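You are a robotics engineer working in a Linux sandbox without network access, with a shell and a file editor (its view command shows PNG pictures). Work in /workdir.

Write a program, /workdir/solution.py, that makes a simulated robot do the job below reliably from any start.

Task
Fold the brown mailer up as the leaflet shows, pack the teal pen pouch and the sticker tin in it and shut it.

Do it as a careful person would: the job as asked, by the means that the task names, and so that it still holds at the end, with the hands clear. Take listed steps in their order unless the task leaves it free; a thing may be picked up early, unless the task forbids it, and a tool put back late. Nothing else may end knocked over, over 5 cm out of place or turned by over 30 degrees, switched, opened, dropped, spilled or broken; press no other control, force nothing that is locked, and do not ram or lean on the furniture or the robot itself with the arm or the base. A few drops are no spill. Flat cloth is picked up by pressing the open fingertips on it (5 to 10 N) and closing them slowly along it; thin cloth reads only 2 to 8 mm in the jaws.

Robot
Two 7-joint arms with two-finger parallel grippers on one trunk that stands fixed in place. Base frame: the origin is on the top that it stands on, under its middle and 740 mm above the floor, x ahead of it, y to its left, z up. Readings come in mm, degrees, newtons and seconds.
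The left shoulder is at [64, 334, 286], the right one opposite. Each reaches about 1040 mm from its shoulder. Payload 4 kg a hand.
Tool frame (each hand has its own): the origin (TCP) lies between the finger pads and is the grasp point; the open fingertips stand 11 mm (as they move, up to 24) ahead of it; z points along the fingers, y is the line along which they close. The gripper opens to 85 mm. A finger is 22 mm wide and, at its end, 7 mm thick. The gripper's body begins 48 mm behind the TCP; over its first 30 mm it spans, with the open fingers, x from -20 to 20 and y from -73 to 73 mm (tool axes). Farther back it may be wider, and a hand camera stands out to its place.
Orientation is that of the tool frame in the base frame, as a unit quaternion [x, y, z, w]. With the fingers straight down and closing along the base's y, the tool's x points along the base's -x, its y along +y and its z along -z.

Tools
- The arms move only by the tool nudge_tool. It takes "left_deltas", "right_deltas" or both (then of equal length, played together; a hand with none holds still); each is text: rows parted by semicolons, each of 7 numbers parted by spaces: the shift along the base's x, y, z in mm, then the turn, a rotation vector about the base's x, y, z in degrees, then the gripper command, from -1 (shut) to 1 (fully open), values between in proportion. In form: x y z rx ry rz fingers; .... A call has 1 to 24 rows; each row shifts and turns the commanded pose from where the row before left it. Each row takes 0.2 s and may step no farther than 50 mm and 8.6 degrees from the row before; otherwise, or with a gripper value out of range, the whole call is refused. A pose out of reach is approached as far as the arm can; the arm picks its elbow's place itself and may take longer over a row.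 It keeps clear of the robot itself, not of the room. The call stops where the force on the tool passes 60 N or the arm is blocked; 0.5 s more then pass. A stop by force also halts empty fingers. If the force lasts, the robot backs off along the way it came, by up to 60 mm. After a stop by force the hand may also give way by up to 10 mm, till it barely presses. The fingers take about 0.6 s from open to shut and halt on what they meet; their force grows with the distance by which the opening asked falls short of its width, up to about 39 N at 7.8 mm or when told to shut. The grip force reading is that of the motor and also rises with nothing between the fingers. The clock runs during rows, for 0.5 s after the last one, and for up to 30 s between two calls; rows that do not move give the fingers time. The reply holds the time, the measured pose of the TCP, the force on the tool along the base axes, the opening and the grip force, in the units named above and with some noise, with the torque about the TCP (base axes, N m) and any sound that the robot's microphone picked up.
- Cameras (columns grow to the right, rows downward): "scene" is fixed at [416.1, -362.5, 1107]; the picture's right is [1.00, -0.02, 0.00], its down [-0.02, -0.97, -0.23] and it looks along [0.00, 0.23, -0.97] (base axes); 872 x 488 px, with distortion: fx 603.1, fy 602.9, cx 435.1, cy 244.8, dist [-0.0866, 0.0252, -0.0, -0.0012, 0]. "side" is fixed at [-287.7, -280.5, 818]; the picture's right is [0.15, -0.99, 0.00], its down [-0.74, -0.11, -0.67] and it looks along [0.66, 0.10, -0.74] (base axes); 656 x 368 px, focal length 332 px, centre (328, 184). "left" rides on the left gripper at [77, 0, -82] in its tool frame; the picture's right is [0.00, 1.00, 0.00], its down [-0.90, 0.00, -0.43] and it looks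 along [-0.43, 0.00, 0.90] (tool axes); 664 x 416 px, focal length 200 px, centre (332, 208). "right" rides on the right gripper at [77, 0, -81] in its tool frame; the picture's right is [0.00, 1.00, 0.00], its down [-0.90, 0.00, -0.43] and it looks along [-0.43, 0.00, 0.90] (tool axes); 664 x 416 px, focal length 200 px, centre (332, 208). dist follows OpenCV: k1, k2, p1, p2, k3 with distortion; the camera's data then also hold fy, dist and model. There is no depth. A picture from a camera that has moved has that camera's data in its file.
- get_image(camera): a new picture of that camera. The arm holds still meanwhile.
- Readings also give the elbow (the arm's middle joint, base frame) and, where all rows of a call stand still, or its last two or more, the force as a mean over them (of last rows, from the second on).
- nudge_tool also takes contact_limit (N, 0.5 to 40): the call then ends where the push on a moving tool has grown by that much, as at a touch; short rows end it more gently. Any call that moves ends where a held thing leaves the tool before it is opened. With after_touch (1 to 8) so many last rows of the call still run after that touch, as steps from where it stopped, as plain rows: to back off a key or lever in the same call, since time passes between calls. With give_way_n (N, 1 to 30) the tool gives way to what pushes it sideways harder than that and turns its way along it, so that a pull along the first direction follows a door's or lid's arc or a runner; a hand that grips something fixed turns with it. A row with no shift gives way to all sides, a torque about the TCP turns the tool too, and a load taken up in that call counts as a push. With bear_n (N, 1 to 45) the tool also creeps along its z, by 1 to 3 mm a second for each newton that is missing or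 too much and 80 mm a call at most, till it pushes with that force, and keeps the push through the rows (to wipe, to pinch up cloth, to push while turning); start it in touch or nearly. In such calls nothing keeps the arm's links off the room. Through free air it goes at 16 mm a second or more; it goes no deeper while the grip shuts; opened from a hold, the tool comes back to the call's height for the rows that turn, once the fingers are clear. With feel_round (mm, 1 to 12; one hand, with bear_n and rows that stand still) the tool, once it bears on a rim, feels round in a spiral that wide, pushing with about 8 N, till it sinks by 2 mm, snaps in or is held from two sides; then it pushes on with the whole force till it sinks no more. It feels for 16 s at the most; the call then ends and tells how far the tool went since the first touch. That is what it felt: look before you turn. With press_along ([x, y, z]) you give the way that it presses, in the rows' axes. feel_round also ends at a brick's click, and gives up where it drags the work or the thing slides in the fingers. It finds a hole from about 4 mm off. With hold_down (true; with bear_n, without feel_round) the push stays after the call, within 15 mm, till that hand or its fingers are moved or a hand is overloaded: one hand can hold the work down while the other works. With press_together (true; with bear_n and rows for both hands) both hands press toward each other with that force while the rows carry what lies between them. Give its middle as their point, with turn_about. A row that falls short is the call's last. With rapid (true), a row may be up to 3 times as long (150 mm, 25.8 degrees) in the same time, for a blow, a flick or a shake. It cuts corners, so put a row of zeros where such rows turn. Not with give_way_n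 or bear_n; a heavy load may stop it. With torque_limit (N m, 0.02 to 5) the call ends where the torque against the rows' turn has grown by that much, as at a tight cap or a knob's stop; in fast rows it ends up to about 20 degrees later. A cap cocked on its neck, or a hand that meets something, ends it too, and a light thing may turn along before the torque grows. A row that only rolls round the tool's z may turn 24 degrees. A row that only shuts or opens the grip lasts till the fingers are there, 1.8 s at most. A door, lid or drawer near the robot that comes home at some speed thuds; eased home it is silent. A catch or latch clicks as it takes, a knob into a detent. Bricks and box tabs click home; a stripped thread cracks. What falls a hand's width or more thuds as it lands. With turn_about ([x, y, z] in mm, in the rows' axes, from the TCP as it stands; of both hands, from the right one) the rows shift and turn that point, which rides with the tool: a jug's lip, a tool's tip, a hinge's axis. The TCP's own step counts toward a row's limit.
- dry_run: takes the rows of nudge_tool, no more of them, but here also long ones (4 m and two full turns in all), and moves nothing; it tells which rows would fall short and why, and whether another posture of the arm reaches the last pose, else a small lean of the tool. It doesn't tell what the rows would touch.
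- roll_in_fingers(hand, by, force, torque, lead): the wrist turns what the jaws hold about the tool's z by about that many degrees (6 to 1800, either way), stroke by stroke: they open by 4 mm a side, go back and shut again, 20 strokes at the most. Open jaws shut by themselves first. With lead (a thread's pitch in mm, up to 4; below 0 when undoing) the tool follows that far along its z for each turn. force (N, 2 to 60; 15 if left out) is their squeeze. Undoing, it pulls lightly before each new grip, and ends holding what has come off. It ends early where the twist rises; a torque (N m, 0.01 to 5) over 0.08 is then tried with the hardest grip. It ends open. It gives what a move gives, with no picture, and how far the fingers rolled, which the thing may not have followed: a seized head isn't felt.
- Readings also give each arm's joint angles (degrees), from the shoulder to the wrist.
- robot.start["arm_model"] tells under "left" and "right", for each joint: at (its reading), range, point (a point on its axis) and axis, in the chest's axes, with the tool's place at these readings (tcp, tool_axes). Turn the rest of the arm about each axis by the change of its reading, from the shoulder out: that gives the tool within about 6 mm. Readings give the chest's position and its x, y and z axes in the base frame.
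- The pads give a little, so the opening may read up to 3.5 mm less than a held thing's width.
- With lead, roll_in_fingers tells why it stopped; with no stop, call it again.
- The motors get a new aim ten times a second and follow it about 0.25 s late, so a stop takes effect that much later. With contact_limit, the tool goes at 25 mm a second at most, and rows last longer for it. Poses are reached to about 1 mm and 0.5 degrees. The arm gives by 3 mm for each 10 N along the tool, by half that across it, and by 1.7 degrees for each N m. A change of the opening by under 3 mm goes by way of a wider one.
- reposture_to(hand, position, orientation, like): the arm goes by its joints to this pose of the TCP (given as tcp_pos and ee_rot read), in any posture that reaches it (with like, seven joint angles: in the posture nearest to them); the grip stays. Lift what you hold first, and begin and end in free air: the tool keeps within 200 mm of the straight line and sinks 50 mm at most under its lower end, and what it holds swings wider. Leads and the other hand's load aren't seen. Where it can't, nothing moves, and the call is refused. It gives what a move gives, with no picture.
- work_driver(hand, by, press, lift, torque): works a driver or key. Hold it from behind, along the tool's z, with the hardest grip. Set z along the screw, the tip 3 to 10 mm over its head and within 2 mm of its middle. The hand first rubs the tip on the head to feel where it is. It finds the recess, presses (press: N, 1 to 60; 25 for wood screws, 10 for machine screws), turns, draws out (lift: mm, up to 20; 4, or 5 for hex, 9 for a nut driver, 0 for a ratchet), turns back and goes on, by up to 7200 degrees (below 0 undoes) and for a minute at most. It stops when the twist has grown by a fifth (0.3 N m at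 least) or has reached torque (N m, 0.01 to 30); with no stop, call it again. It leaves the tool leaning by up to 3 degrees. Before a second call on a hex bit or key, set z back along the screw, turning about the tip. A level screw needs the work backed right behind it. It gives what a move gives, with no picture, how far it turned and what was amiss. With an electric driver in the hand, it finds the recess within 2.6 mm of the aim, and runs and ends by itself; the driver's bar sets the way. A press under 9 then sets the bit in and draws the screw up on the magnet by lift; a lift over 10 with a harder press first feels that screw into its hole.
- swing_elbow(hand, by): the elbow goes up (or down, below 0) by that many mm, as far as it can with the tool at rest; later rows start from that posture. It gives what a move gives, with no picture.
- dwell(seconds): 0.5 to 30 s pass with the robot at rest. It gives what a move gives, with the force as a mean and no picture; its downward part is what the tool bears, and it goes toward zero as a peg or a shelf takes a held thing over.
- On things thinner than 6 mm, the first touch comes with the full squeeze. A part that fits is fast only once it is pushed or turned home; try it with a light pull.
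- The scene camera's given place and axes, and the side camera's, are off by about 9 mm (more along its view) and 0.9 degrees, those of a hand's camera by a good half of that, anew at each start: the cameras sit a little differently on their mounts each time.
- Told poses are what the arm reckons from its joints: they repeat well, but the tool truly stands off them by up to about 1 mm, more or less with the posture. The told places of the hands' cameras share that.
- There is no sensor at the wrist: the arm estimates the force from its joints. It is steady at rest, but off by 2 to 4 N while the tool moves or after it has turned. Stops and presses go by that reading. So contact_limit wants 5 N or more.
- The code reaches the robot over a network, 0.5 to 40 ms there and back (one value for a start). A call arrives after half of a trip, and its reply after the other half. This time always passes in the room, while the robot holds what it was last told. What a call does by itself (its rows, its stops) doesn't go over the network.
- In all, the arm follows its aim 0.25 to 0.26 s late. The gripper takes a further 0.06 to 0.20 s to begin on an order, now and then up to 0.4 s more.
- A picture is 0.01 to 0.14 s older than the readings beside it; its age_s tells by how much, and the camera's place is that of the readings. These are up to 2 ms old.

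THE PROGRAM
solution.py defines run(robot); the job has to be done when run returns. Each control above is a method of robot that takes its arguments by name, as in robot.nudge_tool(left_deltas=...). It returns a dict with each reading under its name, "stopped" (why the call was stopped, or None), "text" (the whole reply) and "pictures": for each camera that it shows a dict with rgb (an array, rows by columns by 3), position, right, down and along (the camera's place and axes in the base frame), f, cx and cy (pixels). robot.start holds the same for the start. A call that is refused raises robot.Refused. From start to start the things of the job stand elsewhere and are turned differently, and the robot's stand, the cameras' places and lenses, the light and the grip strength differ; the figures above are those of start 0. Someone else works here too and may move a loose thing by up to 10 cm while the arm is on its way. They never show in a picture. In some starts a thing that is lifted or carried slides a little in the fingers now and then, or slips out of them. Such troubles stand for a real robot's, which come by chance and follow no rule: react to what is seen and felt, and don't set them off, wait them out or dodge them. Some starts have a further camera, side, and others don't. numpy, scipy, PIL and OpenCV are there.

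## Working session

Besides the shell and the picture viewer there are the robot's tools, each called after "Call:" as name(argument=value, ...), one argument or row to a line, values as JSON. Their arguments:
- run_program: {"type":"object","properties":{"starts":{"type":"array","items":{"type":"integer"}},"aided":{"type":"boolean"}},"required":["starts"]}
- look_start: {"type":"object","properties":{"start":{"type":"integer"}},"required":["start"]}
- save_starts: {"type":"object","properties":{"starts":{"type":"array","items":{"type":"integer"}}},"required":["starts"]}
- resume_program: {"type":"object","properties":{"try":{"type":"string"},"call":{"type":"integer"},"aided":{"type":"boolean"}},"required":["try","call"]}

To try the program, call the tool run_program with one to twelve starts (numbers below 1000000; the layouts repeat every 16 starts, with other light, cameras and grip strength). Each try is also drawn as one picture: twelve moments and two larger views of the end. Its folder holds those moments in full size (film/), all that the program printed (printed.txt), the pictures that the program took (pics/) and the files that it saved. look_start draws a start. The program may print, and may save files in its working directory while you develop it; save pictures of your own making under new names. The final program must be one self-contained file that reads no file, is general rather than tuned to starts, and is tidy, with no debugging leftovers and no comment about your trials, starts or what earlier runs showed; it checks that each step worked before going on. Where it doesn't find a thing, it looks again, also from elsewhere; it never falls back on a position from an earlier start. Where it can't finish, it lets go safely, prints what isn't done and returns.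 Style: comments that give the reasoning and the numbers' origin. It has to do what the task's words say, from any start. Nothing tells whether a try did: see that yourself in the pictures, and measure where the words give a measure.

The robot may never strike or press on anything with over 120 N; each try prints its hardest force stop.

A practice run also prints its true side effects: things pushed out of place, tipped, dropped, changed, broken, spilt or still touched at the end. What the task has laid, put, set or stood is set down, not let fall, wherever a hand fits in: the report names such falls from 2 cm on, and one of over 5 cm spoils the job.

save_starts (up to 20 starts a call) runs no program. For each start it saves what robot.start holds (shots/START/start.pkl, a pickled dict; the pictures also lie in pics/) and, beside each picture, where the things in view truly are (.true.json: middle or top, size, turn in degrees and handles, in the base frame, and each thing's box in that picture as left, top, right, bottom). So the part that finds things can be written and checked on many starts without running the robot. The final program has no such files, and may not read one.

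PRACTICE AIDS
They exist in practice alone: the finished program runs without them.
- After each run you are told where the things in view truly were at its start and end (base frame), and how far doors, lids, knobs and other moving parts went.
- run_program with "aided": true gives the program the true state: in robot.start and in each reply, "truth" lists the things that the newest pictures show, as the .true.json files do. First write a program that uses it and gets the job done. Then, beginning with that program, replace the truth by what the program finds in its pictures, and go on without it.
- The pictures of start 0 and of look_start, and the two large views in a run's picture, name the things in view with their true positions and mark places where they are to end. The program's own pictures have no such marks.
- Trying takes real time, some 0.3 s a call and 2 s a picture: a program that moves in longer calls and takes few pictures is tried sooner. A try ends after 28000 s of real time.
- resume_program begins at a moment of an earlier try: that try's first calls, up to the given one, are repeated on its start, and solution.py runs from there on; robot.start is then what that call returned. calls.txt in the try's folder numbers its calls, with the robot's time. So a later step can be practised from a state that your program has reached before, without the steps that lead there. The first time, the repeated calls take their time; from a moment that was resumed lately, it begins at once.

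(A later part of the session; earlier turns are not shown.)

```bash
cd /workdir && cat src/70_job.py
```

```text
# ---------------------------------------------------------------------------- the job

# Places where the box may be worked: in reach of both arms, with its lid towards the robot.
PLACES = grid(np.arange(180, 561, 12), np.arange(-300, 301, 20), np.arange(40, 141, 10))
SLIDE_COST = 0.25  # what moving the box counts against a strained arm (see `squeeze`)
TRIES = 5
SURE, FAINT = 0.35, 0.22  # scores of `locate`; look-alikes in the room stay below about 0.2
OVERVIEWS = [{side: tip(x, side * y, 390, cam=0, w=85) for side in SIDES} for x, y in ((380, 260), (420, 90))]


def apart(a, b):
    """How far two places are from each other; a degree moves a box's corner by about 2 mm."""
    return norm((a - b)[..., :2]) + 2 * abs(wrap((a - b)[..., 2]))


def box_holds(folds):
    """Ways to take hold of the box to slide it, each {side: (pose before, pose holding)}."""
    if folds["front"] > 70:
        grips = [tip(u, -WALL_V, 35, cam=cam, tilt=tilt)
                 for u in (-30, 30) for cam in (0, 180) for tilt in (-20, 0, 20)]
        return [{side: (grip.jaws(34), grip)} for side in SIDES for grip in grips]

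    def clamp(spot, out, facing, lean):
        """Shut fingers that press 2.5 mm (5 N) into the edge at `spot`, leaning along it."""
        R = rot(out, lean) @ tool_axes(-Z, facing * out)
        return tuple(Pose(spot + (PAD + gap) * out + (abs(lean) / 20 - 1) * Z, R, 0).drawn(tip_length(0))
                     for gap in (7, -2.5))

    # The flat blank offers nothing to pinch, so two hands clamp it between opposite edges.
    edges = [(vec(u, v, 0), vec(-u, v, 0)) for u, v in ((EAR_END, -80), (EAR_END, 80), (SIDE_END, 0))]
    edges += [(vec(s * u, back, 0), vec(s * u, front, 0))
              for s in SIDES for u, back, front in ((45, 286, -RIM_V), (195, 52.7, -52.7))]
    return [{side: clamp(a, unit(a - b), facing_a, lean_a), -side: clamp(b, unit(b - a), facing_b, lean_b)}
            for a, b in edges for side in SIDES
            for facing_a, facing_b, lean_a, lean_b in grid(SIDES, SIDES, (-20, 0, 20), (-20, 0, 20))
            if norm(a - b) > 200 or facing_a == facing_b == 1]  # no camera fits between near hands


def grasps(thing, shifts, leans):
    """Grasps across a thing, in its own frame. The fingers cover its upper half."""
    return [tip(0, shift, thing.height / 2 + 2 * abs(sin(lean)), lean=lean, w=thing.width).jaws(0)
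            for shift, lean in grid(shifts, leans)]


Transfer = namedtuple("Transfer", "cost side grasp source target")


class Job:
    """Knows where everything is and lends the stages its hands and eyes."""

    def __init__(self, robot):
        self.robot, self.arms = robot, Arms(robot)
        self.mounts, self.colours = Mounts(), {}
        self.room = self.place = None
        self.folds, self.locked = dict(FLAT), set()
        self.things, self.packed = {}, []
        self.todo = list(STAGES)
        self.rehearsals, self.costs = {}, {}

    # ------------------------------------------------------------------------ looking

    def robot_balls(self):
        return np.vstack([TRUNK, *map(self.arms.balls, SIDES)])

    def views_of(self, pictures, robot_balls):
        views = [View(camera, pictures[camera], robot_balls, self.colours.get(camera))
                 for camera in CAMERAS]
        self.colours = {view.camera: view.table_colour for view in views}
        self.mounts.apply(views)
        return views

    def look(self):
        pictures = {camera: self.robot.get_image(camera=camera)["pictures"][camera] for camera in CAMERAS}
        return self.views_of(pictures, self.robot_balls())

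    def survey(self):
        """Look over the table from high up; the start's pictures fill in what the arms hide."""
        at_start = self.robot_balls()
        self.arms.unfold(OVERVIEWS[0])
        views = self.look() + self.views_of(self.robot.start["pictures"], at_start)
        if self.take_stock(views) < SURE:
            self.arms.move({side: [pose] for side, pose in OVERVIEWS[1].items()})
            if self.take_stock(views + self.look()) < FAINT:
                raise Trouble("the mailer, the pouch and the tin are not all to be seen")

    def take_stock(self, views):
        """Find everything. Returns the worst score."""
        self.mounts = Mounts()
        place, worst = find_blank(views)
        self.place, _ = fit_box(views, place, FLAT, (), self.mounts, (8, 6, 4, 3, 2, 1.4, 1, 1))
        self.room = Room(views)
        for thing in (POUCH, TIN):
            self.things[thing], score = thing.find(views, self.free_table)
            worst = min(worst, score)
        return worst

    def free_table(self, points):
        return (self.room.on_table(points) > 0) & (self.room.gap(points + 10 * Z) > 35)

    def measure(self, unsure=(), guesses=({},), reach=120):
        """Update the box's place and creases from new pictures; the best of `guesses` counts."""
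        place, folds, share = track_box(self.look(), self.place, [{**self.folds, **g} for g in guesses],
                                        sum(map(side_creases, self.locked), []), unsure, reach)
        if share < 0.45:
            raise Trouble("the box does not look as it should")
        self.place, self.folds = place, folds

    def ground(self, place):
        """The height at which a thing lies at this place: on the table, or in the box."""
        inside = (abs(local(place, self.place)[:2]) < (EAR_U, WALL_V)).all()
        return inside * (2 * HALF_CARD + sum(thing.height for thing in self.packed))

    def spot(self, thing):
        """Look for a thing near where it should be. Returns whether it is seen."""
        views, place = self.look(), self.things[thing]
        for reach in (130, 40):  # twice, since it may lie at another height than was thought
            place, score = thing.find(views, self.free_table, place[:2], reach, self.ground(place))
        if score > 0.3:
            self.things[thing] = place
        return score > 0.3

    def search(self, thing):
        """Look for a thing all over the table, from high up."""
        views = []
        for overview in OVERVIEWS:
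            self.go(overview)
            views += self.look()
        place, score = thing.find(views, self.free_table)
        if score < FAINT:
            raise Trouble(f"the {thing.name} is nowhere to be seen")
        self.things[thing] = place

    # ------------------------------------------------------------------------ getting about

    def clutter(self, but=None):
        """Balls that cover the box and the things on the table."""
        edges = placed(box_edges(self.folds)[::2], self.place)
        balls = [np.c_[edges, np.full(len(edges), 4)]]
        for thing, place in self.things.items():
            if thing is not but:
                balls.append(np.c_[placed(thing.balls()[:, :3], place), thing.balls()[:, 3]])
        return np.vstack(balls)

    def travel(self, side, goal, held=None, grasp=None):
        """Take a hand through free air to a pose in the base frame."""
        def go_to(pose):
            _, way = self.room.route(side, self.arms.aim[side], pose, others, load)
            self.arms.move({side: way})

        self.arms.sync(side)
        others, load = np.vstack([self.clutter(held), self.arms.balls(-side)]), None
        if held:
            load = np.c_[(held.balls()[:, :3] - grasp.p) @ grasp.R, held.balls()[:, 3]]
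        elif self.arms.twisted(side):
            spot = self.roomy_spot(side, 390, self.arms.balls(-side), 200)
            go_to(spot)
            self.arms.untwist(side, spot)
        go_to(goal)
        self.arms.raise_elbow(side)

    def roomy_spot(self, side, height, balls, wanted):
        """An easy pose near by, at which an arm is `wanted` clear of these balls if it can be."""
        def cost(pose):
            (centres, radii), arm = hand_shape(pose), arm_balls(side, pose)
            return (self.room.strain(side, centres, radii)
                    + 3 * squeeze(least_gap(arm[:, :3], arm[:, 3], balls), wanted)
                    + norm(centres - hand_shape(self.arms.aim[side])[0]).max() / 1000)

        return min((tip(*SHOULDER[side][:2] + far * vec(cos(a), sin(a)), height, cam=a, w=40)
                    for far, a in grid((340, 420), side * np.arange(-45, 121, 15))), key=cost)

    def make_way(self, side, poses, wanted):
        """Move an arm aside unless it is `wanted` clear of the other one at all these poses."""
        needed, arm = np.vstack([arm_balls(-side, pose) for pose in poses]), self.arms.balls(side)
        if least_gap(arm[:, :3], arm[:, 3], needed) < wanted:
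            self.travel(side, self.roomy_spot(side, 260, needed, 60))

    def go(self, goals):
        """Take one or both hands to poses in the base frame, the one with the easier way first."""
        def effort(side):
            others = np.vstack([self.clutter(), self.arms.balls(-side)])
            return self.room.route(side, self.arms.aim[side], goals[side], others)[0]

        order = list(goals)
        if len(order) == 2:
            cost, first = min((effort(side), side) for side in SIDES)
            order = first, -first
            self.make_way(-first, [goals[first]], 5 if cost < 10 else np.inf)  # free ways cost 1 to 5
        for side in order:
            self.travel(side, goals[side])

    # ------------------------------------------------------------------------ for the stages

    def reach(self, poses, guesses=({},)):
        self.go({side: pose.at(self.place) for side, pose in poses.items()})
        self.confirm(guesses)

    def confirm(self, guesses=({},)):
        """Look at the box again, since it may have been moved while the hands were under way."""
        before = self.place
        self.measure(guesses=guesses)
        if apart(self.place, before) > 20:
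            raise Trouble("the box is not where it was")

    def move(self, paths, step=40, turn=8):
        self.arms.move({side: [pose.at(self.place) for pose in poses] for side, poses in paths.items()},
                       step, turn)

    def press(self, side, pose, depth):
        """Come down on `pose` and aim `depth` below it; the arm presses with about 3 N a mm."""
        height = max(12, self.arms.aim[side].p[2] - pose.p[2])
        self.move({side: [pose.raised(height), pose.raised(12)]})
        self.move({side: [pose.raised(-depth)]}, step=4)

    def pinch(self, poses, opening):
        self.move({side: [pose.jaws(opening)] for side, pose in poses.items()})
        self.move({side: [pose.jaws(0)] for side, pose in poses.items()})
        if not all(map(self.pinches, poses)):
            raise Trouble("the fingers missed the card")

    def pinches(self, side):
        """Whether the fingers are shut on card: one layer reads 3 mm, a rolled side 10."""
        return 1.2 < self.arms.read(side, "width") < 13

    def let_go(self, sides, distance=70):
        self.arms.sync(*sides)
        opened = {side: self.arms.aim[side].jaws(min(85, self.arms.pose(side).w + 24)) for side in sides}
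        self.arms.move({side: [pose] for side, pose in opened.items()})
        self.arms.move({side: [pose.drawn(distance)] for side, pose in opened.items()})

    def wait(self, seconds):
        self.arms.wait(seconds)

    def listen(self):
        """The number of clicks heard since the last time."""
        clicks, self.arms.clicks = self.arms.clicks, 0
        return clicks

    def overhangs(self, pose):
        return self.room.on_table(pose.at(self.place).p) < -30

    def expect(self, folds):
        self.folds.update(folds)

    # ------------------------------------------------------------------------ pouch and tin

    def best_transfer(self, thing, start, options, targets, penalty=0):
        """The easiest way to take a thing to one of the targets by one of the grasps `options`."""
        sources = start + grid([0], [0], np.arange(0, 360, thing.symmetry))
        clutter = self.clutter(thing)
        clutter = clutter[clutter[:, 2] > 5]
        found = []
        for grasp in options:
            centres, radii = hand_shape(grasp.jaws(thing.width + 20))
            crowding = squeeze(least_gap(placed(centres, sources), radii, clutter), 15) if len(clutter) else 0
            awkward = (1 + grasp.R[2, 2]) + abs(grasp.p[1]) / 200
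            for side in SIDES:
                across = max(0, -side * sources[0, 1]) / 1500
                take = self.room.strain(side, placed(centres, sources), radii) + crowding + across
                put = self.room.strain_at(side, grasp.raised(self.ground(targets[0])), targets) + penalty
                found.append(Transfer(take.min() + put.min() + awkward, side, grasp,
                                      sources[take.argmin()], targets[put.argmin()]))
        return min(found, key=lambda transfer: transfer.cost)

    def pick(self, thing, side, grasp, source):
        opened = grasp.jaws(thing.width + 20)
        self.travel(side, opened.raised(70).at(source))
        seen = self.spot(thing)
        place = thing.turned_like(self.things[thing], source)
        if not seen or apart(place, source) > 25:
            raise Trouble("it is not where it was")
        self.arms.move({side: [opened.raised(70).at(place), opened.at(place)]}, step=20)
        if self.arms.pose(side).p[2] > grasp.p[2] + 3.5:
            raise Trouble("a finger came down on it")
        self.arms.move({side: [grasp.at(place)]})
        self.arms.move({side: [grasp.raised(15).at(place)]}, step=8)
        if abs(self.arms.read(side, "width") - thing.width) > 5:
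            raise Trouble("it does not sit well in the fingers")

    def put(self, thing, side, grasp, target):
        """Over the box the hand keeps to the front, away from the lid, until it is nearly in.
        It opens 4 mm short of the bare floor: any deeper, its knuckles wedge between the walls."""
        boxed = self.ground(target) > 0
        low = max(self.ground(target), 7.5) if boxed else 0
        aside = boxed * 25 * rot(Z, self.place[2])[:, 1]
        self.things[thing] = target
        self.travel(side, grasp.raised(85 if boxed else 15).at(target - aside), thing, grasp)
        if not self.arms.holds(side):
            raise Trouble("it slipped out of the fingers")
        down = [grasp.raised(low - 0.5).at(target)]
        if boxed:
            self.confirm()
            down[:0] = grasp.raised(66).at(target - 0.6 * aside), grasp.raised(40).at(target)
        self.arms.move({side: down}, step=8)
        opened = grasp.jaws(thing.width + 5)
        self.arms.move({side: [opened.raised(low).at(target)]})
        self.arms.move({side: [opened.raised(70).at(target), opened.raised(90).at(target - aside)]},
                       step=15)

    def transfer(self, thing, how):
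        """One attempt to move a thing; a look afterwards tells where it really is."""
        _, side, grasp, source, target = how
        above = [grasp.jaws(70).raised(70).at(place) for place in np.linspace(source, target, 5)]
        self.make_way(-side, above + [grasp.at(source), grasp.at(target)], 25)
        try:
            self.pick(thing, side, grasp, source)
            self.put(thing, side, grasp, target)
        except Trouble as trouble:
            print(f"{thing.name}: {trouble}")
            if self.arms.holds(side):
                self.put(thing, side, grasp, source)
            else:
                self.let_go([side])
        if not self.spot(thing):
            self.search(thing)

    def best_parking(self, thing, keep_clear):
        """Like `best_transfer`, to a handy spot on the table that is clear of these balls."""
        spots = grid(np.arange(150, 700, 35), np.arange(-750, 751, 35), np.arange(0, 360, 30))
        spots = spots[self.room.on_table(spots) > 50]
        others = np.vstack([keep_clear, self.clutter(thing)])
        centres, radius = placed(thing.balls()[:, :3], spots), thing.width / 2
        gap = np.min([(norm(centres[..., :2] - ball[:2]) - ball[3]).min(-1) for ball in others], 0)
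        handy = np.min([self.room.strain_at(side, tip(0, 0, 8, cam=cam, w=70), spots)
                        for side in SIDES for cam in (90, -90)], 0)
        penalty = (3 * squeeze(gap - radius - 10, 30) + squeeze(self.room.gap(centres).min(-1) - radius, 40)
                   + squeeze(self.room.on_table(centres).min(-1) - radius, 40) + 2 * handy
                   + norm((spots - self.things[thing])[:, :2]) / 1000)
        best = np.argsort(penalty)[:600]
        room = (thing.length - thing.width) * 0.42
        options = grasps(thing, np.unique([-room, 0, room]), range(-45, 31, 15))
        return self.best_transfer(thing, self.things[thing], options, spots[best], penalty[best])

    def drag(self, thing, target):
        """Draw a thing that has fallen into the box to its place under the fingertips, since
        there is no room to grip it beside a wall."""
        top, spread = self.ground(target) + thing.height, 0.6 * (thing.length - thing.width)
        touches = [tip(0, 0, top, cam=0, tilt=tilt, w=spread) for tilt in (-20, 0, 20)]
        _, side, touch, source, _ = self.best_transfer(thing, self.things[thing], touches, target[None])
        target = thing.turned_like(target, source)
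        self.make_way(-side, [touch.at(source), touch.at(target)], 25)
        self.travel(side, touch.raised(70).at(source))
        self.arms.move({side: [touch.raised(-3).at(source)]}, step=5)
        self.arms.move({side: [touch.raised(-3).at(target)]}, step=3, turn=3)
        self.arms.move({side: [touch.raised(10).at(target), touch.jaws(70).raised(80).at(target)]})
        self.spot(thing)

    def pack(self, thing, turns):
        """Set a thing down in the middle of the box, by way of a handier spot if that helps. It
        lies well if it leaves 10 mm along the walls for the wings and the tuck flap."""
        options = grasps(thing, [0], thing.leans)
        for _ in range(2 * TRIES):
            start = self.things[thing]
            rim = local(placed(thing.outline(0, 0), start), self.place)
            if (abs(rim[:, :2]) < (78, 45)).all():
                break
            targets = vec(*placed([2 * Y], self.place)[0, :2], self.place[2]) + grid([0], [0], turns)
            if self.ground(start):
                self.drag(thing, targets[0])
            else:
                how = self.best_transfer(thing, start, options, targets)
                if how.cost > 0.7:
                    first = self.best_parking(thing, np.zeros((0, 4)))
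                    if self.best_transfer(thing, first.target, options, targets).cost < how.cost - 0.3:
                        how = first
                self.transfer(thing, how)
            self.measure()
        if self.ground(self.things[thing]):
            self.packed.append(thing)
            del self.things[thing]

    # ------------------------------------------------------------------------ the box's place

    def rehearse(self):
        """Run each stage dry, from the creases that are folded whichever hand has led before."""
        folds = FLAT
        for stage in STAGES:
            for side in stage.sides:
                self.rehearsals[stage, side] = Rehearsal(stage, side, folds)
                self.costs[stage, side] = self.rehearsals[stage, side].cost(self.room, PLACES)
            folds = {name: min(self.rehearsals[stage, side].folds[name] for side in stage.sides)
                     for name in NAMES}

    def plan(self):
        """The leading hand and the place for each stage still to do, with the least strain and
        the least sliding in all. The box's present place is the last candidate."""
        costs = [np.array([np.r_[self.costs[stage, side],
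                                 self.rehearsals[stage, side].cost(self.room, self.place[None])]
                           for side in stage.sides]) for stage in self.todo]
        # Only places that are among the best for some run of stages are worth comparing.
        sums = np.cumsum([0 * costs[0][0]] + [cost.min(0) for cost in costs], 0)
        worthy = np.unique([np.r_[np.argsort(sums[last] - sums[first])[:30], len(PLACES)]
                            for last in range(len(sums)) for first in range(last)])
        places = np.vstack([PLACES, self.place])[worthy]
        distance = apart(places[:, None], places)
        choices, ahead = [], 0
        for stage, cost in zip(self.todo[::-1], costs[::-1]):
            slide = 1e6 if stage is STAGES[-1] else SLIDE_COST  # a half shut box offers no hold
            per_mm = 1 / 800 if stage is STAGES[0] else 1 / 2000  # and the flat blank a poor one
            total = slide * (distance > 0) + per_mm * distance + cost[:, worthy].min(0) + ahead
            choices.insert(0, total.argmin(1))
            ahead = total.min(1)
        plan, here = [], -1
        for stage, cost, choice in zip(self.todo, costs, choices):
            here = choice[here]
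            plan.append((stage, stage.sides[cost[:, worthy[here]].argmin()], places[here]))
        return plan

    def best_hold(self, path):
        """The hold that takes the box farthest along a path with the least strain, and how far.
        Holds beside or behind the trunk are avoided: the way there is narrow."""
        found, progress = [], np.linspace(0, 1, len(path))
        for hold in box_holds(self.folds):
            holding = {side: pose for side, (_, pose) in hold.items()}
            cost = sum(np.max([self.room.strain_at(side, pose.raised(z), path) for z in (0, 80)], 0)
                       + squeeze(placed([pose.p], path)[:, 0, 0], 200)
                       for side, pose in holding.items())
            if len(hold) == 2:
                cost += crossing(holding, path)
            worth = progress + 0.3 * (progress == 1) - np.maximum.accumulate(cost)
            worth[progress < 0.3] = -np.inf
            found.append((worth.max(), hold, path[:worth.argmax() + 1]))
        return max(found, key=lambda option: option[0])[1:]

    def slide(self, goal):
        """Slide the box to a place, taking a new hold whenever the last one runs out of room."""
        for _ in range(6):
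            if apart(self.place, goal) < 8:
                return
            card = thinned(box_edges(self.folds))
            hold, path = self.best_hold(self.room.slide_path(card, self.place, goal))
            ready, holding = ({side: poses[k] for side, poses in hold.items()} for k in (0, 1))
            for idle in set(SIDES) - set(hold):
                self.make_way(idle, [ready[-idle].at(place) for place in (path[0], *path[::-3])], 25)
            self.reach({side: pose.raised(70) for side, pose in ready.items()})
            self.move({side: [pose.raised(70), pose.raised(10), pose] for side, pose in ready.items()})
            self.move({side: [pose] for side, pose in holding.items()}, step=3)
            self.arms.move({side: [pose.at(place) for place in path[1:]]
                            for side, pose in holding.items()})
            self.place = path[-1]
            self.move({side: [pose] for side, pose in ready.items()}, step=5)
            self.move({side: [pose.raised(90)] for side, pose in ready.items()})
            self.measure()
        raise Trouble("the box does not slide to its place")

    def prepare(self):
        """Clear the room that the work will take and slide the box to the next stage's place.
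        Returns the hand that leads in that stage."""
        plan = self.plan()
        _, side, goal = plan[0]
        if self.folds["floor"] > 8:  # tipped up, the box offers no hold
            goal = self.place
        card = thinned(box_edges(self.folds))
        swept = [np.c_[placed(card, place), np.full(len(card), 30)]
                 for place in self.room.slide_path(card, self.place, goal)[1::3] if apart(self.place, goal) >= 8]
        for stage, lead, place in plan:
            balls = self.rehearsals[stage, lead].footprint()
            swept.append(np.c_[placed(balls[:, :3], place), balls[:, 3]])
        swept = np.unique(np.round(np.vstack(swept) / (8, 8, 1000, 8)) * 8, axis=0)
        for _ in range(2 * TRIES):
            in_way = [thing for thing, place in self.things.items()
                      if least_gap(placed(thing.balls()[:, :3], place), thing.width / 2, swept) < 8]
            if not in_way:
                self.slide(goal)
                return side
            self.transfer(in_way[0], self.best_parking(in_way[0], swept))
        raise Trouble("there is no room for the work")

    def recover(self, stage, overview):
        """Let go, step back and see what state the box is in and where the things are."""
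        self.let_go(SIDES)
        self.go(overview)
        tips = (0, 20, 42) if stage.work is raise_back_wall and not self.locked else ()
        guesses = [{}] + [{"floor": angle, "back": angle} for angle in tips]
        if stage.work in (raise_back_wall, fold_other_side):
            guesses += [{**guess, **state} for guess in guesses
                        for side in set(SIDES) - self.locked for state in side_states(side)]
        self.measure(stage.creases, guesses, 160)
        views = self.look()
        for thing in self.things:
            place, score = thing.find(views, self.free_table)
            if score > SURE:
                self.things[thing] = place

    def perform(self, stage):
        shaken = False
        for attempt in range(TRIES):
            try:
                if shaken:
                    self.recover(stage, OVERVIEWS[1 - attempt % 2])
                    shaken = False
                if not stage.done(self, stage):
                    stage.work(self, self.prepare())
                    self.measure(stage.creases)
                if stage.done(self, stage):
                    return
            except (Trouble, self.robot.Refused) as trouble:
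                print(f"{stage.name}: {trouble}")
                shaken = True
        raise Trouble(f"could not {stage.name}")

    def work(self):
        self.survey()
        self.rehearse()
        while self.todo:
            self.perform(self.todo[0])
            self.todo.pop(0)


def run(robot):
    job = Job(robot)
    try:
        job.work()
    except (Trouble, robot.Refused) as trouble:
        print(f"Stopped: {trouble}. Not done: {', '.join(stage.name for stage in job.todo)}.")
        with suppress(Trouble, robot.Refused):
            job.let_go(SIDES)
```

```bash
cd /workdir && cat src/10_base.py src/20_blank.py src/30_arms.py
```

```text
"""Fold a roll-end mailer from its flat blank, pack a pouch and a tin, and shut it.

Card springs back, so every crease is overfolded until it stays near its final angle.
The work is cut into stages. Each is a list of hand moves written in the box's own frame;
a planner picks a place on the table where the stage suits the arms and the room, the box
is moved there, and the hand cameras measure the box's place and creases before and after.

Units are mm, degrees, newtons and seconds. Box frame: the origin is under the middle of
the floor panel, u runs along the box, v towards the lid, z up. The box is worked with its
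lid towards the robot, so side +1 (+u) belongs to the left arm and side -1 to the right.
"""
import re
from collections import namedtuple
from contextlib import suppress

import cv2
import numpy as np
from scipy import ndimage
from scipy.spatial.transform import Rotation

# ---------------------------------------------------------------------------- geometry

X, Y, Z = np.eye(3)
SIDES = (1, -1)
ARM = {1: "left", -1: "right"}


class Trouble(Exception):
    """A step did not work; the caller may try it again or give up."""


def vec(*values):
    return np.array(values, float)


def sin(degrees):
    return np.sin(np.radians(degrees))


def cos(degrees):
    return np.cos(np.radians(degrees))


def atan2(y, x):
    return np.degrees(np.arctan2(y, x))


def wrap(degrees):
    return (degrees + 180) % 360 - 180


def norm(v):
    return np.sqrt(np.einsum("...i,...i", v, v))


def unit(v):
    return v / np.maximum(norm(v), 1e-9)[..., None]


def rot(axis, degrees):
    return Rotation.from_rotvec(unit(axis) * degrees, degrees=True).as_matrix()


def span(first, last, step):
    """Evenly spaced values after `first` up to `last`, at most `step` apart."""
    return np.linspace(first, last, max(1, int(np.ceil(abs(last - first) / step))) + 1)[1:]


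def grid(*axes):
    """Every combination of the axes' values, one per row."""
    return np.stack(np.meshgrid(*axes, indexing="ij"), -1).reshape(-1, len(axes)).astype(float)


def placed(points, place):
    """Points (n, 3) of a thing that stands at place = (x, y, yaw), or at each of many places."""
    x, y, yaw = np.moveaxis(np.asarray(place, float), -1, 0)[..., None]
    u, v, z = np.asarray(points, float).T
    c, s = cos(yaw), sin(yaw)
    return np.stack(np.broadcast_arrays(x + c * u - s * v, y + s * u + c * v, z), -1)


def local(points, place):
    """The inverse of `placed`, for one place."""
    return (points - vec(place[0], place[1], 0)) @ rot(Z, place[2])


def tool_axes(z, x):
    """Tool orientation with the fingers along z and the camera on the side of x."""
    z = unit(z)
    x = unit(x - z * (x @ z))
    return np.c_[x, np.cross(z, x), z]


def tip_length(opening):
    """Fingertips ahead of the TCP: they swing on 57 mm links, from 24 shut to 11 open."""
    return np.sqrt(57.15 ** 2 - (opening / 2 - 5.5) ** 2) - 32.9


class Pose(namedtuple("Pose", "p R w")):
    """A hand's TCP, orientation and opening."""

    def jaws(self, opening):
        return self._replace(w=opening)

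    def raised(self, height):
        return self._replace(p=self.p + height * Z)

    def drawn(self, distance):
        """Drawn back along the fingers."""
        return self._replace(p=self.p - distance * self.R[:, 2])

    def at(self, place):
        """From the frame of a thing at `place` to the base frame."""
        return Pose(placed([self.p], place)[0], rot(Z, place[2]) @ self.R, self.w)

    def seen_from(self, place):
        return Pose(local(self.p, place), rot(Z, -place[2]) @ self.R, self.w)


def tip(u, v, z, cam=-90, lean=0, tilt=0, w=0, point=(0, 0)):
    """The pose that puts the middle of the fingertips, or `point` beside it (tool x, y), at
    u, v, z. The camera is on the side `cam`; the wrist leans towards -v and tilts towards +u."""
    R = rot(X, lean) @ rot(Y, tilt) @ tool_axes(-Z, vec(cos(cam), sin(cam), 0))
    return Pose(vec(u, v, z) - R @ vec(*point, tip_length(w)), R, w)


# ---------------------------------------------------------------------------- the mailer

# The die cut, measured on the flat blank. Creases lie in the middle of the 3 mm card.
HALF_CARD = 1.5
WALL_V, EAR_U, SIDE_U, WING_U = 56.6, 95, 98.3, 87  # creases, from the middle of the floor
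WALL, LID = 62.9, 108.8  # height of a wall, depth of the lid
RIM_V = WALL_V + WALL
EAR_END, SIDE_END = 146, 230

Panel = namedtuple("Panel", "parent outward crease outline")


def die_cut():
    """The panels by name, parents first. Outlines run along the cut edges and the creases."""
    def both_halves(half):
        return [(-u, v) for u, v in half[::-1]] + half

    notch = [(10 * sin(a), -RIM_V + 10 * cos(a)) for a in (15, 50, 90)]
    ear = [(EAR_U, 59.5), (EAR_END, 59.5), (EAR_END, 102), (120, 115.5), (EAR_U, 117.5)]
    wing = [(WING_U, 122), (104, 127), (120, 138), (133, 154), (141, 172), (141, 207),
            (WING_U, 225)]
    inner = [(168.1, 54), (SIDE_END, 51), (SIDE_END, 38), (232, 37), (232, 22), (SIDE_END, 21)]
    tuck_v = RIM_V + LID
    panels = {
        # The floor's angle is to the table: the lid's weight can tip it up about its back edge.
        "floor": Panel(None, -Y, -WALL_V, both_halves([(SIDE_U, -WALL_V), (SIDE_U, WALL_V)])),
        "front": Panel("floor", -Y, WALL_V,
                       both_halves(notch + [(EAR_U, -RIM_V), (EAR_U, -WALL_V)])),
        "back": Panel("floor", Y, WALL_V, both_halves([(EAR_U, WALL_V), (EAR_U, RIM_V)])),
        "lid": Panel("back", Y, RIM_V, both_halves([(WING_U, RIM_V), (WING_U, tuck_v)])),
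        "tuck": Panel("lid", Y, tuck_v,
                      both_halves([(83, tuck_v), (83, 266), (80, 276), (73, 283), (63, 286)])),
    }
    for s in SIDES:
        for name, parent, crease, outline in (
                ("front ear", "front", EAR_U, [(u, -v) for u, v in ear]),
                ("back ear", "back", EAR_U, ear),
                ("wing", "lid", WING_U, wing),
                ("outer", "floor", SIDE_U, [(SIDE_U, -58), (161.3, -58), (161.3, 58), (SIDE_U, 58)]),
                ("top", ("outer", s), 161.3, [(161.3, -58), (168.1, -58), (168.1, 58), (161.3, 58)]),
                ("inner", ("top", s), 168.1, inner + [(u, -v) for u, v in inner[::-1]])):
            panels[name, s] = Panel(parent, s * X, crease, [(s * u, v) for u, v in outline])
    return panels


PANELS = die_cut()
NAMES = list(PANELS)
FLAT = dict.fromkeys(NAMES, 0.0)


def label_map():
    """Each square mm of the flat blank, at [v + 300, u + 300], holds its panel's number."""
    labels = np.full((600, 600), -1, np.int32)
    for number, panel in enumerate(PANELS.values()):
        cv2.fillPoly(labels, [np.int32(np.round(panel.outline)) + 300], number)
    return labels


LABELS = label_map()


def panel_at(points):
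    column, row = np.moveaxis(np.clip(points[..., :2] + 300.5, 0, 599).astype(int), -1, 0)
    return LABELS[row, column]


def edge_samples(pitch=7):
    """Points along all panel outlines: panel number, place and outward direction."""
    samples = []
    for number, panel in enumerate(PANELS.values()):
        corners = np.c_[panel.outline, np.full(len(panel.outline), HALF_CARD)]
        sense = np.sign(cv2.contourArea(np.float32(panel.outline), True))
        for a, b in zip(corners, np.roll(corners, -1, 0)):
            count = int(round(norm(b - a) / pitch))
            samples += [(number, a + (b - a) * (k + 0.5) / count, sense * unit(np.cross(b - a, Z)))
                        for k in range(count)]
    return map(np.array, zip(*samples))


EDGE_PANEL, EDGE_POINT, EDGE_OUT = edge_samples()
EDGE_NEXT = panel_at(EDGE_POINT + 3 * EDGE_OUT)  # the panel across a crease or slit, else -1


def panel_frames(folds):
    """Rotations and shifts that take the panels from the flat blank to the folded box."""
    frames = {None: (np.eye(3), np.zeros(3))}
    for name, panel in PANELS.items():
        R, t = frames[panel.parent]
        turn = rot(np.cross(panel.outward, Z), folds[name])
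        pivot = panel.crease * panel.outward + HALF_CARD * Z
        frames[name] = R @ turn, t + R @ (pivot - turn @ pivot)
    return [np.array([frames[name][k] for name in NAMES]) for k in (0, 1)]


def box_edges(folds):
    """The edge samples of the folded box, in the box frame."""
    R, t = panel_frames(folds)
    return np.einsum("nij,nj->ni", R[EDGE_PANEL], EDGE_POINT) + t[EDGE_PANEL]


# ---------------------------------------------------------------------------- the arms

# Lengths between shoulder, elbow, wrist and TCP, from the robot's arm model.
UPPER_ARM, FOREARM, HAND = 421, 314, 310
SHOULDER = {side: vec(60, side * 330, 286) for side in SIDES}
PAD = 11  # half the width of a finger


def hand_balls(opening):
    """Balls (x, y, z, radius; tool frame) that cover a hand. The last one is the wrist."""
    end = tip_length(opening)
    finger = [(opening / 2 + 4, end - 10, 12), (opening / 2 + 6, end - 30, 14),
              (0.4 * opening + 18, end - 55, 20), (opening / 8 + 40, -60, 23)]
    camera_and_mounts = [(80, 0, -100, 29), (-40, 0, -104, 24), (50, 0, -170, 42)]
    body = [(0, 0, -82, 39), (0, 0, -130, 42), (0, 0, -190, 46), (0, 0, -250, 46),
            (0, 0, -HAND, 52)]
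    fingers = [(0, side * y, z, radius) for side in SIDES for y, z, radius in finger]
    return np.array(fingers + camera_and_mounts + body, float)


def hand_shape(pose):
    """Centres and radii of the balls of a hand at `pose`."""
    balls = hand_balls(pose.w)
    return pose.p + balls[:, :3] @ pose.R.T, balls[:, 3]


def upright_elbow(side, wrist):
    """The elbow when it is in the vertical plane through shoulder and wrist."""
    reach = np.clip(norm(wrist - SHOULDER[side]), 150, UPPER_ARM + FOREARM - 1)[..., None]
    along = unit(wrist - SHOULDER[side])
    up = unit(Z - along * along[..., 2:])
    ahead = (UPPER_ARM ** 2 - FOREARM ** 2 + reach ** 2) / (2 * reach)
    return SHOULDER[side] + ahead * along + np.sqrt(UPPER_ARM ** 2 - ahead ** 2) * up


class Arms:
    """Turns paths of poses into rows for nudge_tool and keeps track of the commanded poses."""

    def __init__(self, robot):
        self.robot = robot
        self.reply = robot.start
        self.aim = {side: self.pose(side) for side in SIDES}
        self.clicks = 0

    def read(self, side, name):
        return np.array(self.reply[f"{ARM[side]}_{name}"], float)

    def pose(self, side):
        R = Rotation.from_quat(self.read(side, "ee_rot")).as_matrix()
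        return Pose(self.read(side, "tcp_pos"), R, float(np.clip(self.read(side, "width"), 0, 85)))

    def holds(self, side):
        """Whether the fingers are shut on something thicker than card."""
        return self.aim[side].w == 0 and self.read(side, "width") > 25

    def balls(self, side):
        """Balls (x, y, z, radius) that cover an arm as it stands, with what it holds."""
        pose, elbow = self.pose(side), self.read(side, "elbow")
        centres, radii = hand_shape(pose)
        balls = [np.c_[centres, radii], ball_chain(centres[-1], elbow, 50),
                 ball_chain(elbow, SHOULDER[side], 58)]
        if self.holds(side):
            balls.append(ball_chain(*(pose.p + pose.R @ vec(x, 0, 20) for x in (-45, 45)), 30))
        return np.vstack(balls)

    def note(self, reply):
        self.reply = reply
        self.clicks += str(reply.get("heard", "")).count("click")

    def sync(self, *sides):
        for side in sides:
            self.aim[side] = self.pose(side).jaws(self.aim[side].w)

    def wait(self, seconds):
        self.note(self.robot.dwell(seconds=seconds))

    def rows(self, paths, step, turn):
        """Cut equally long paths into rows, so that the hands pass their waypoints together."""
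        rows, here = [], {side: self.aim[side] for side in paths}
        for poses in zip(*paths.values()):
            goal = dict(zip(paths, poses))
            shift = {s: goal[s].p - here[s].p for s in goal}
            twist = {s: Rotation.from_matrix(goal[s].R @ here[s].R.T).as_rotvec(degrees=True)
                     for s in goal}
            count = max(1, *(max(norm(shift[s]) / step, norm(twist[s]) / turn) for s in goal))
            rows += [{s: Pose(here[s].p + part * shift[s],
                              rot(twist[s], part * norm(twist[s])) @ here[s].R, goal[s].w)
                      for s in goal} for part in span(0, 1, 1.001 / count)]
            here = goal
        return rows

    def send(self, rows, **options):
        """One call of nudge_tool. Returns why it ended early, if it did."""
        for side in rows[0]:
            lines = []
            for pose in (row[side] for row in rows):
                twist = Rotation.from_matrix(pose.R @ self.aim[side].R.T).as_rotvec(degrees=True)
                numbers = *(pose.p - self.aim[side].p), *twist, np.clip(pose.w / 42.5 - 1, -1, 1)
                lines.append(" ".join(f"{number:.4f}" for number in numbers))
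                self.aim[side] = pose
            options[f"{ARM[side]}_deltas"] = "; ".join(lines)
        self.note(self.robot.nudge_tool(**options))
        why = self.reply["stopped"] or "".join(
            f"{key}: {value}" for key, value in self.reply.items() if "out of reach" in key)
        if why:
            self.sync(*SIDES)  # after a stop the robot aims both hands at where they are
        return why

    def move(self, paths, step=40, turn=8):
        """Follow {side: [Pose, ...]} at `step` mm and `turn` degrees a row at most."""
        rows, stops = self.rows(paths, step, turn), 0
        while rows:
            others = {side: self.aim[side] for side in SIDES if side not in rows[0]}
            why = self.send(rows[:24])
            if not why:
                rows = rows[24:]
                continue
            last = int((re.findall(r"row (\d+)", why) or [min(24, len(rows))])[0]) - 1
            miss = max(norm(self.aim[side].p - pose.p) for side, pose in rows[last].items())
            stops += 1
            # Two stops are harmless: a row that falls just short, and "the held thing left",
            # which card also sets off when it springs from a finger that only pushed it.
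            if "out of reach" in why and miss < 15 and stops < 8:
                rows[last] = {side: self.aim[side] if f"{ARM[side]} hand" in why else pose
                              for side, pose in rows[last].items()}
            elif "held thing left" not in why or stops >= 8:
                raise Trouble(why)
            # The other hand gets its aim back, so that it keeps pressing.
            rest = [{**others, **row} for row in rows[last:]]
            rows = self.rows({side: [row[side] for row in rest] for side in SIDES}, 49, 8.5)

    def raise_elbow(self, side):
        """Near its joints' limits an arm swings its elbow out sideways, where walls may be."""
        sag = upright_elbow(side, self.pose(side).drawn(HAND).p)[2] - self.read(side, "elbow")[2]
        if sag > 30:
            self.note(self.robot.swing_elbow(hand=ARM[side], by=float(sag)))

    def twisted(self, side):
        """An upper arm that passes upright may roll half a turn, which leaves joints near their ends."""
        return abs(self.read(side, "joint angles")[[2, 4]]).max() > 100

    def untwist(self, side, pose):
        """Go by the joints to a pose in free air, with the elbow up and the rolls in mid range."""
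        heading = atan2(*(pose.p - SHOULDER[side])[1::-1])
        first_axis = self.robot.start["arm_model"][ARM[side]]["axis"][0]
        self.note(self.robot.reposture_to(
            hand=ARM[side], position=pose.p.tolist(),
            orientation=Rotation.from_matrix(pose.R).as_quat().tolist(),
            like=[float(heading * first_axis[2]), 10, 0, 80, 0, 90, 0]))
        self.sync(side)

    def unfold(self, poses):
        """From any start, rise above the leaflet and go to {side: pose} in a good posture."""
        def high(side):
            out = (self.aim[side].p - SHOULDER[side])[:2]
            x, y = SHOULDER[side][:2] + out * min(1, 520 / norm(out))
            return self.aim[side]._replace(p=vec(x, y, 380))

        self.move({side: [high(side)] for side in SIDES})
        for side in sorted(SIDES, key=lambda s: s * self.aim[s].p[1]):  # the inner hand first
            self.untwist(side, poses[side])
```

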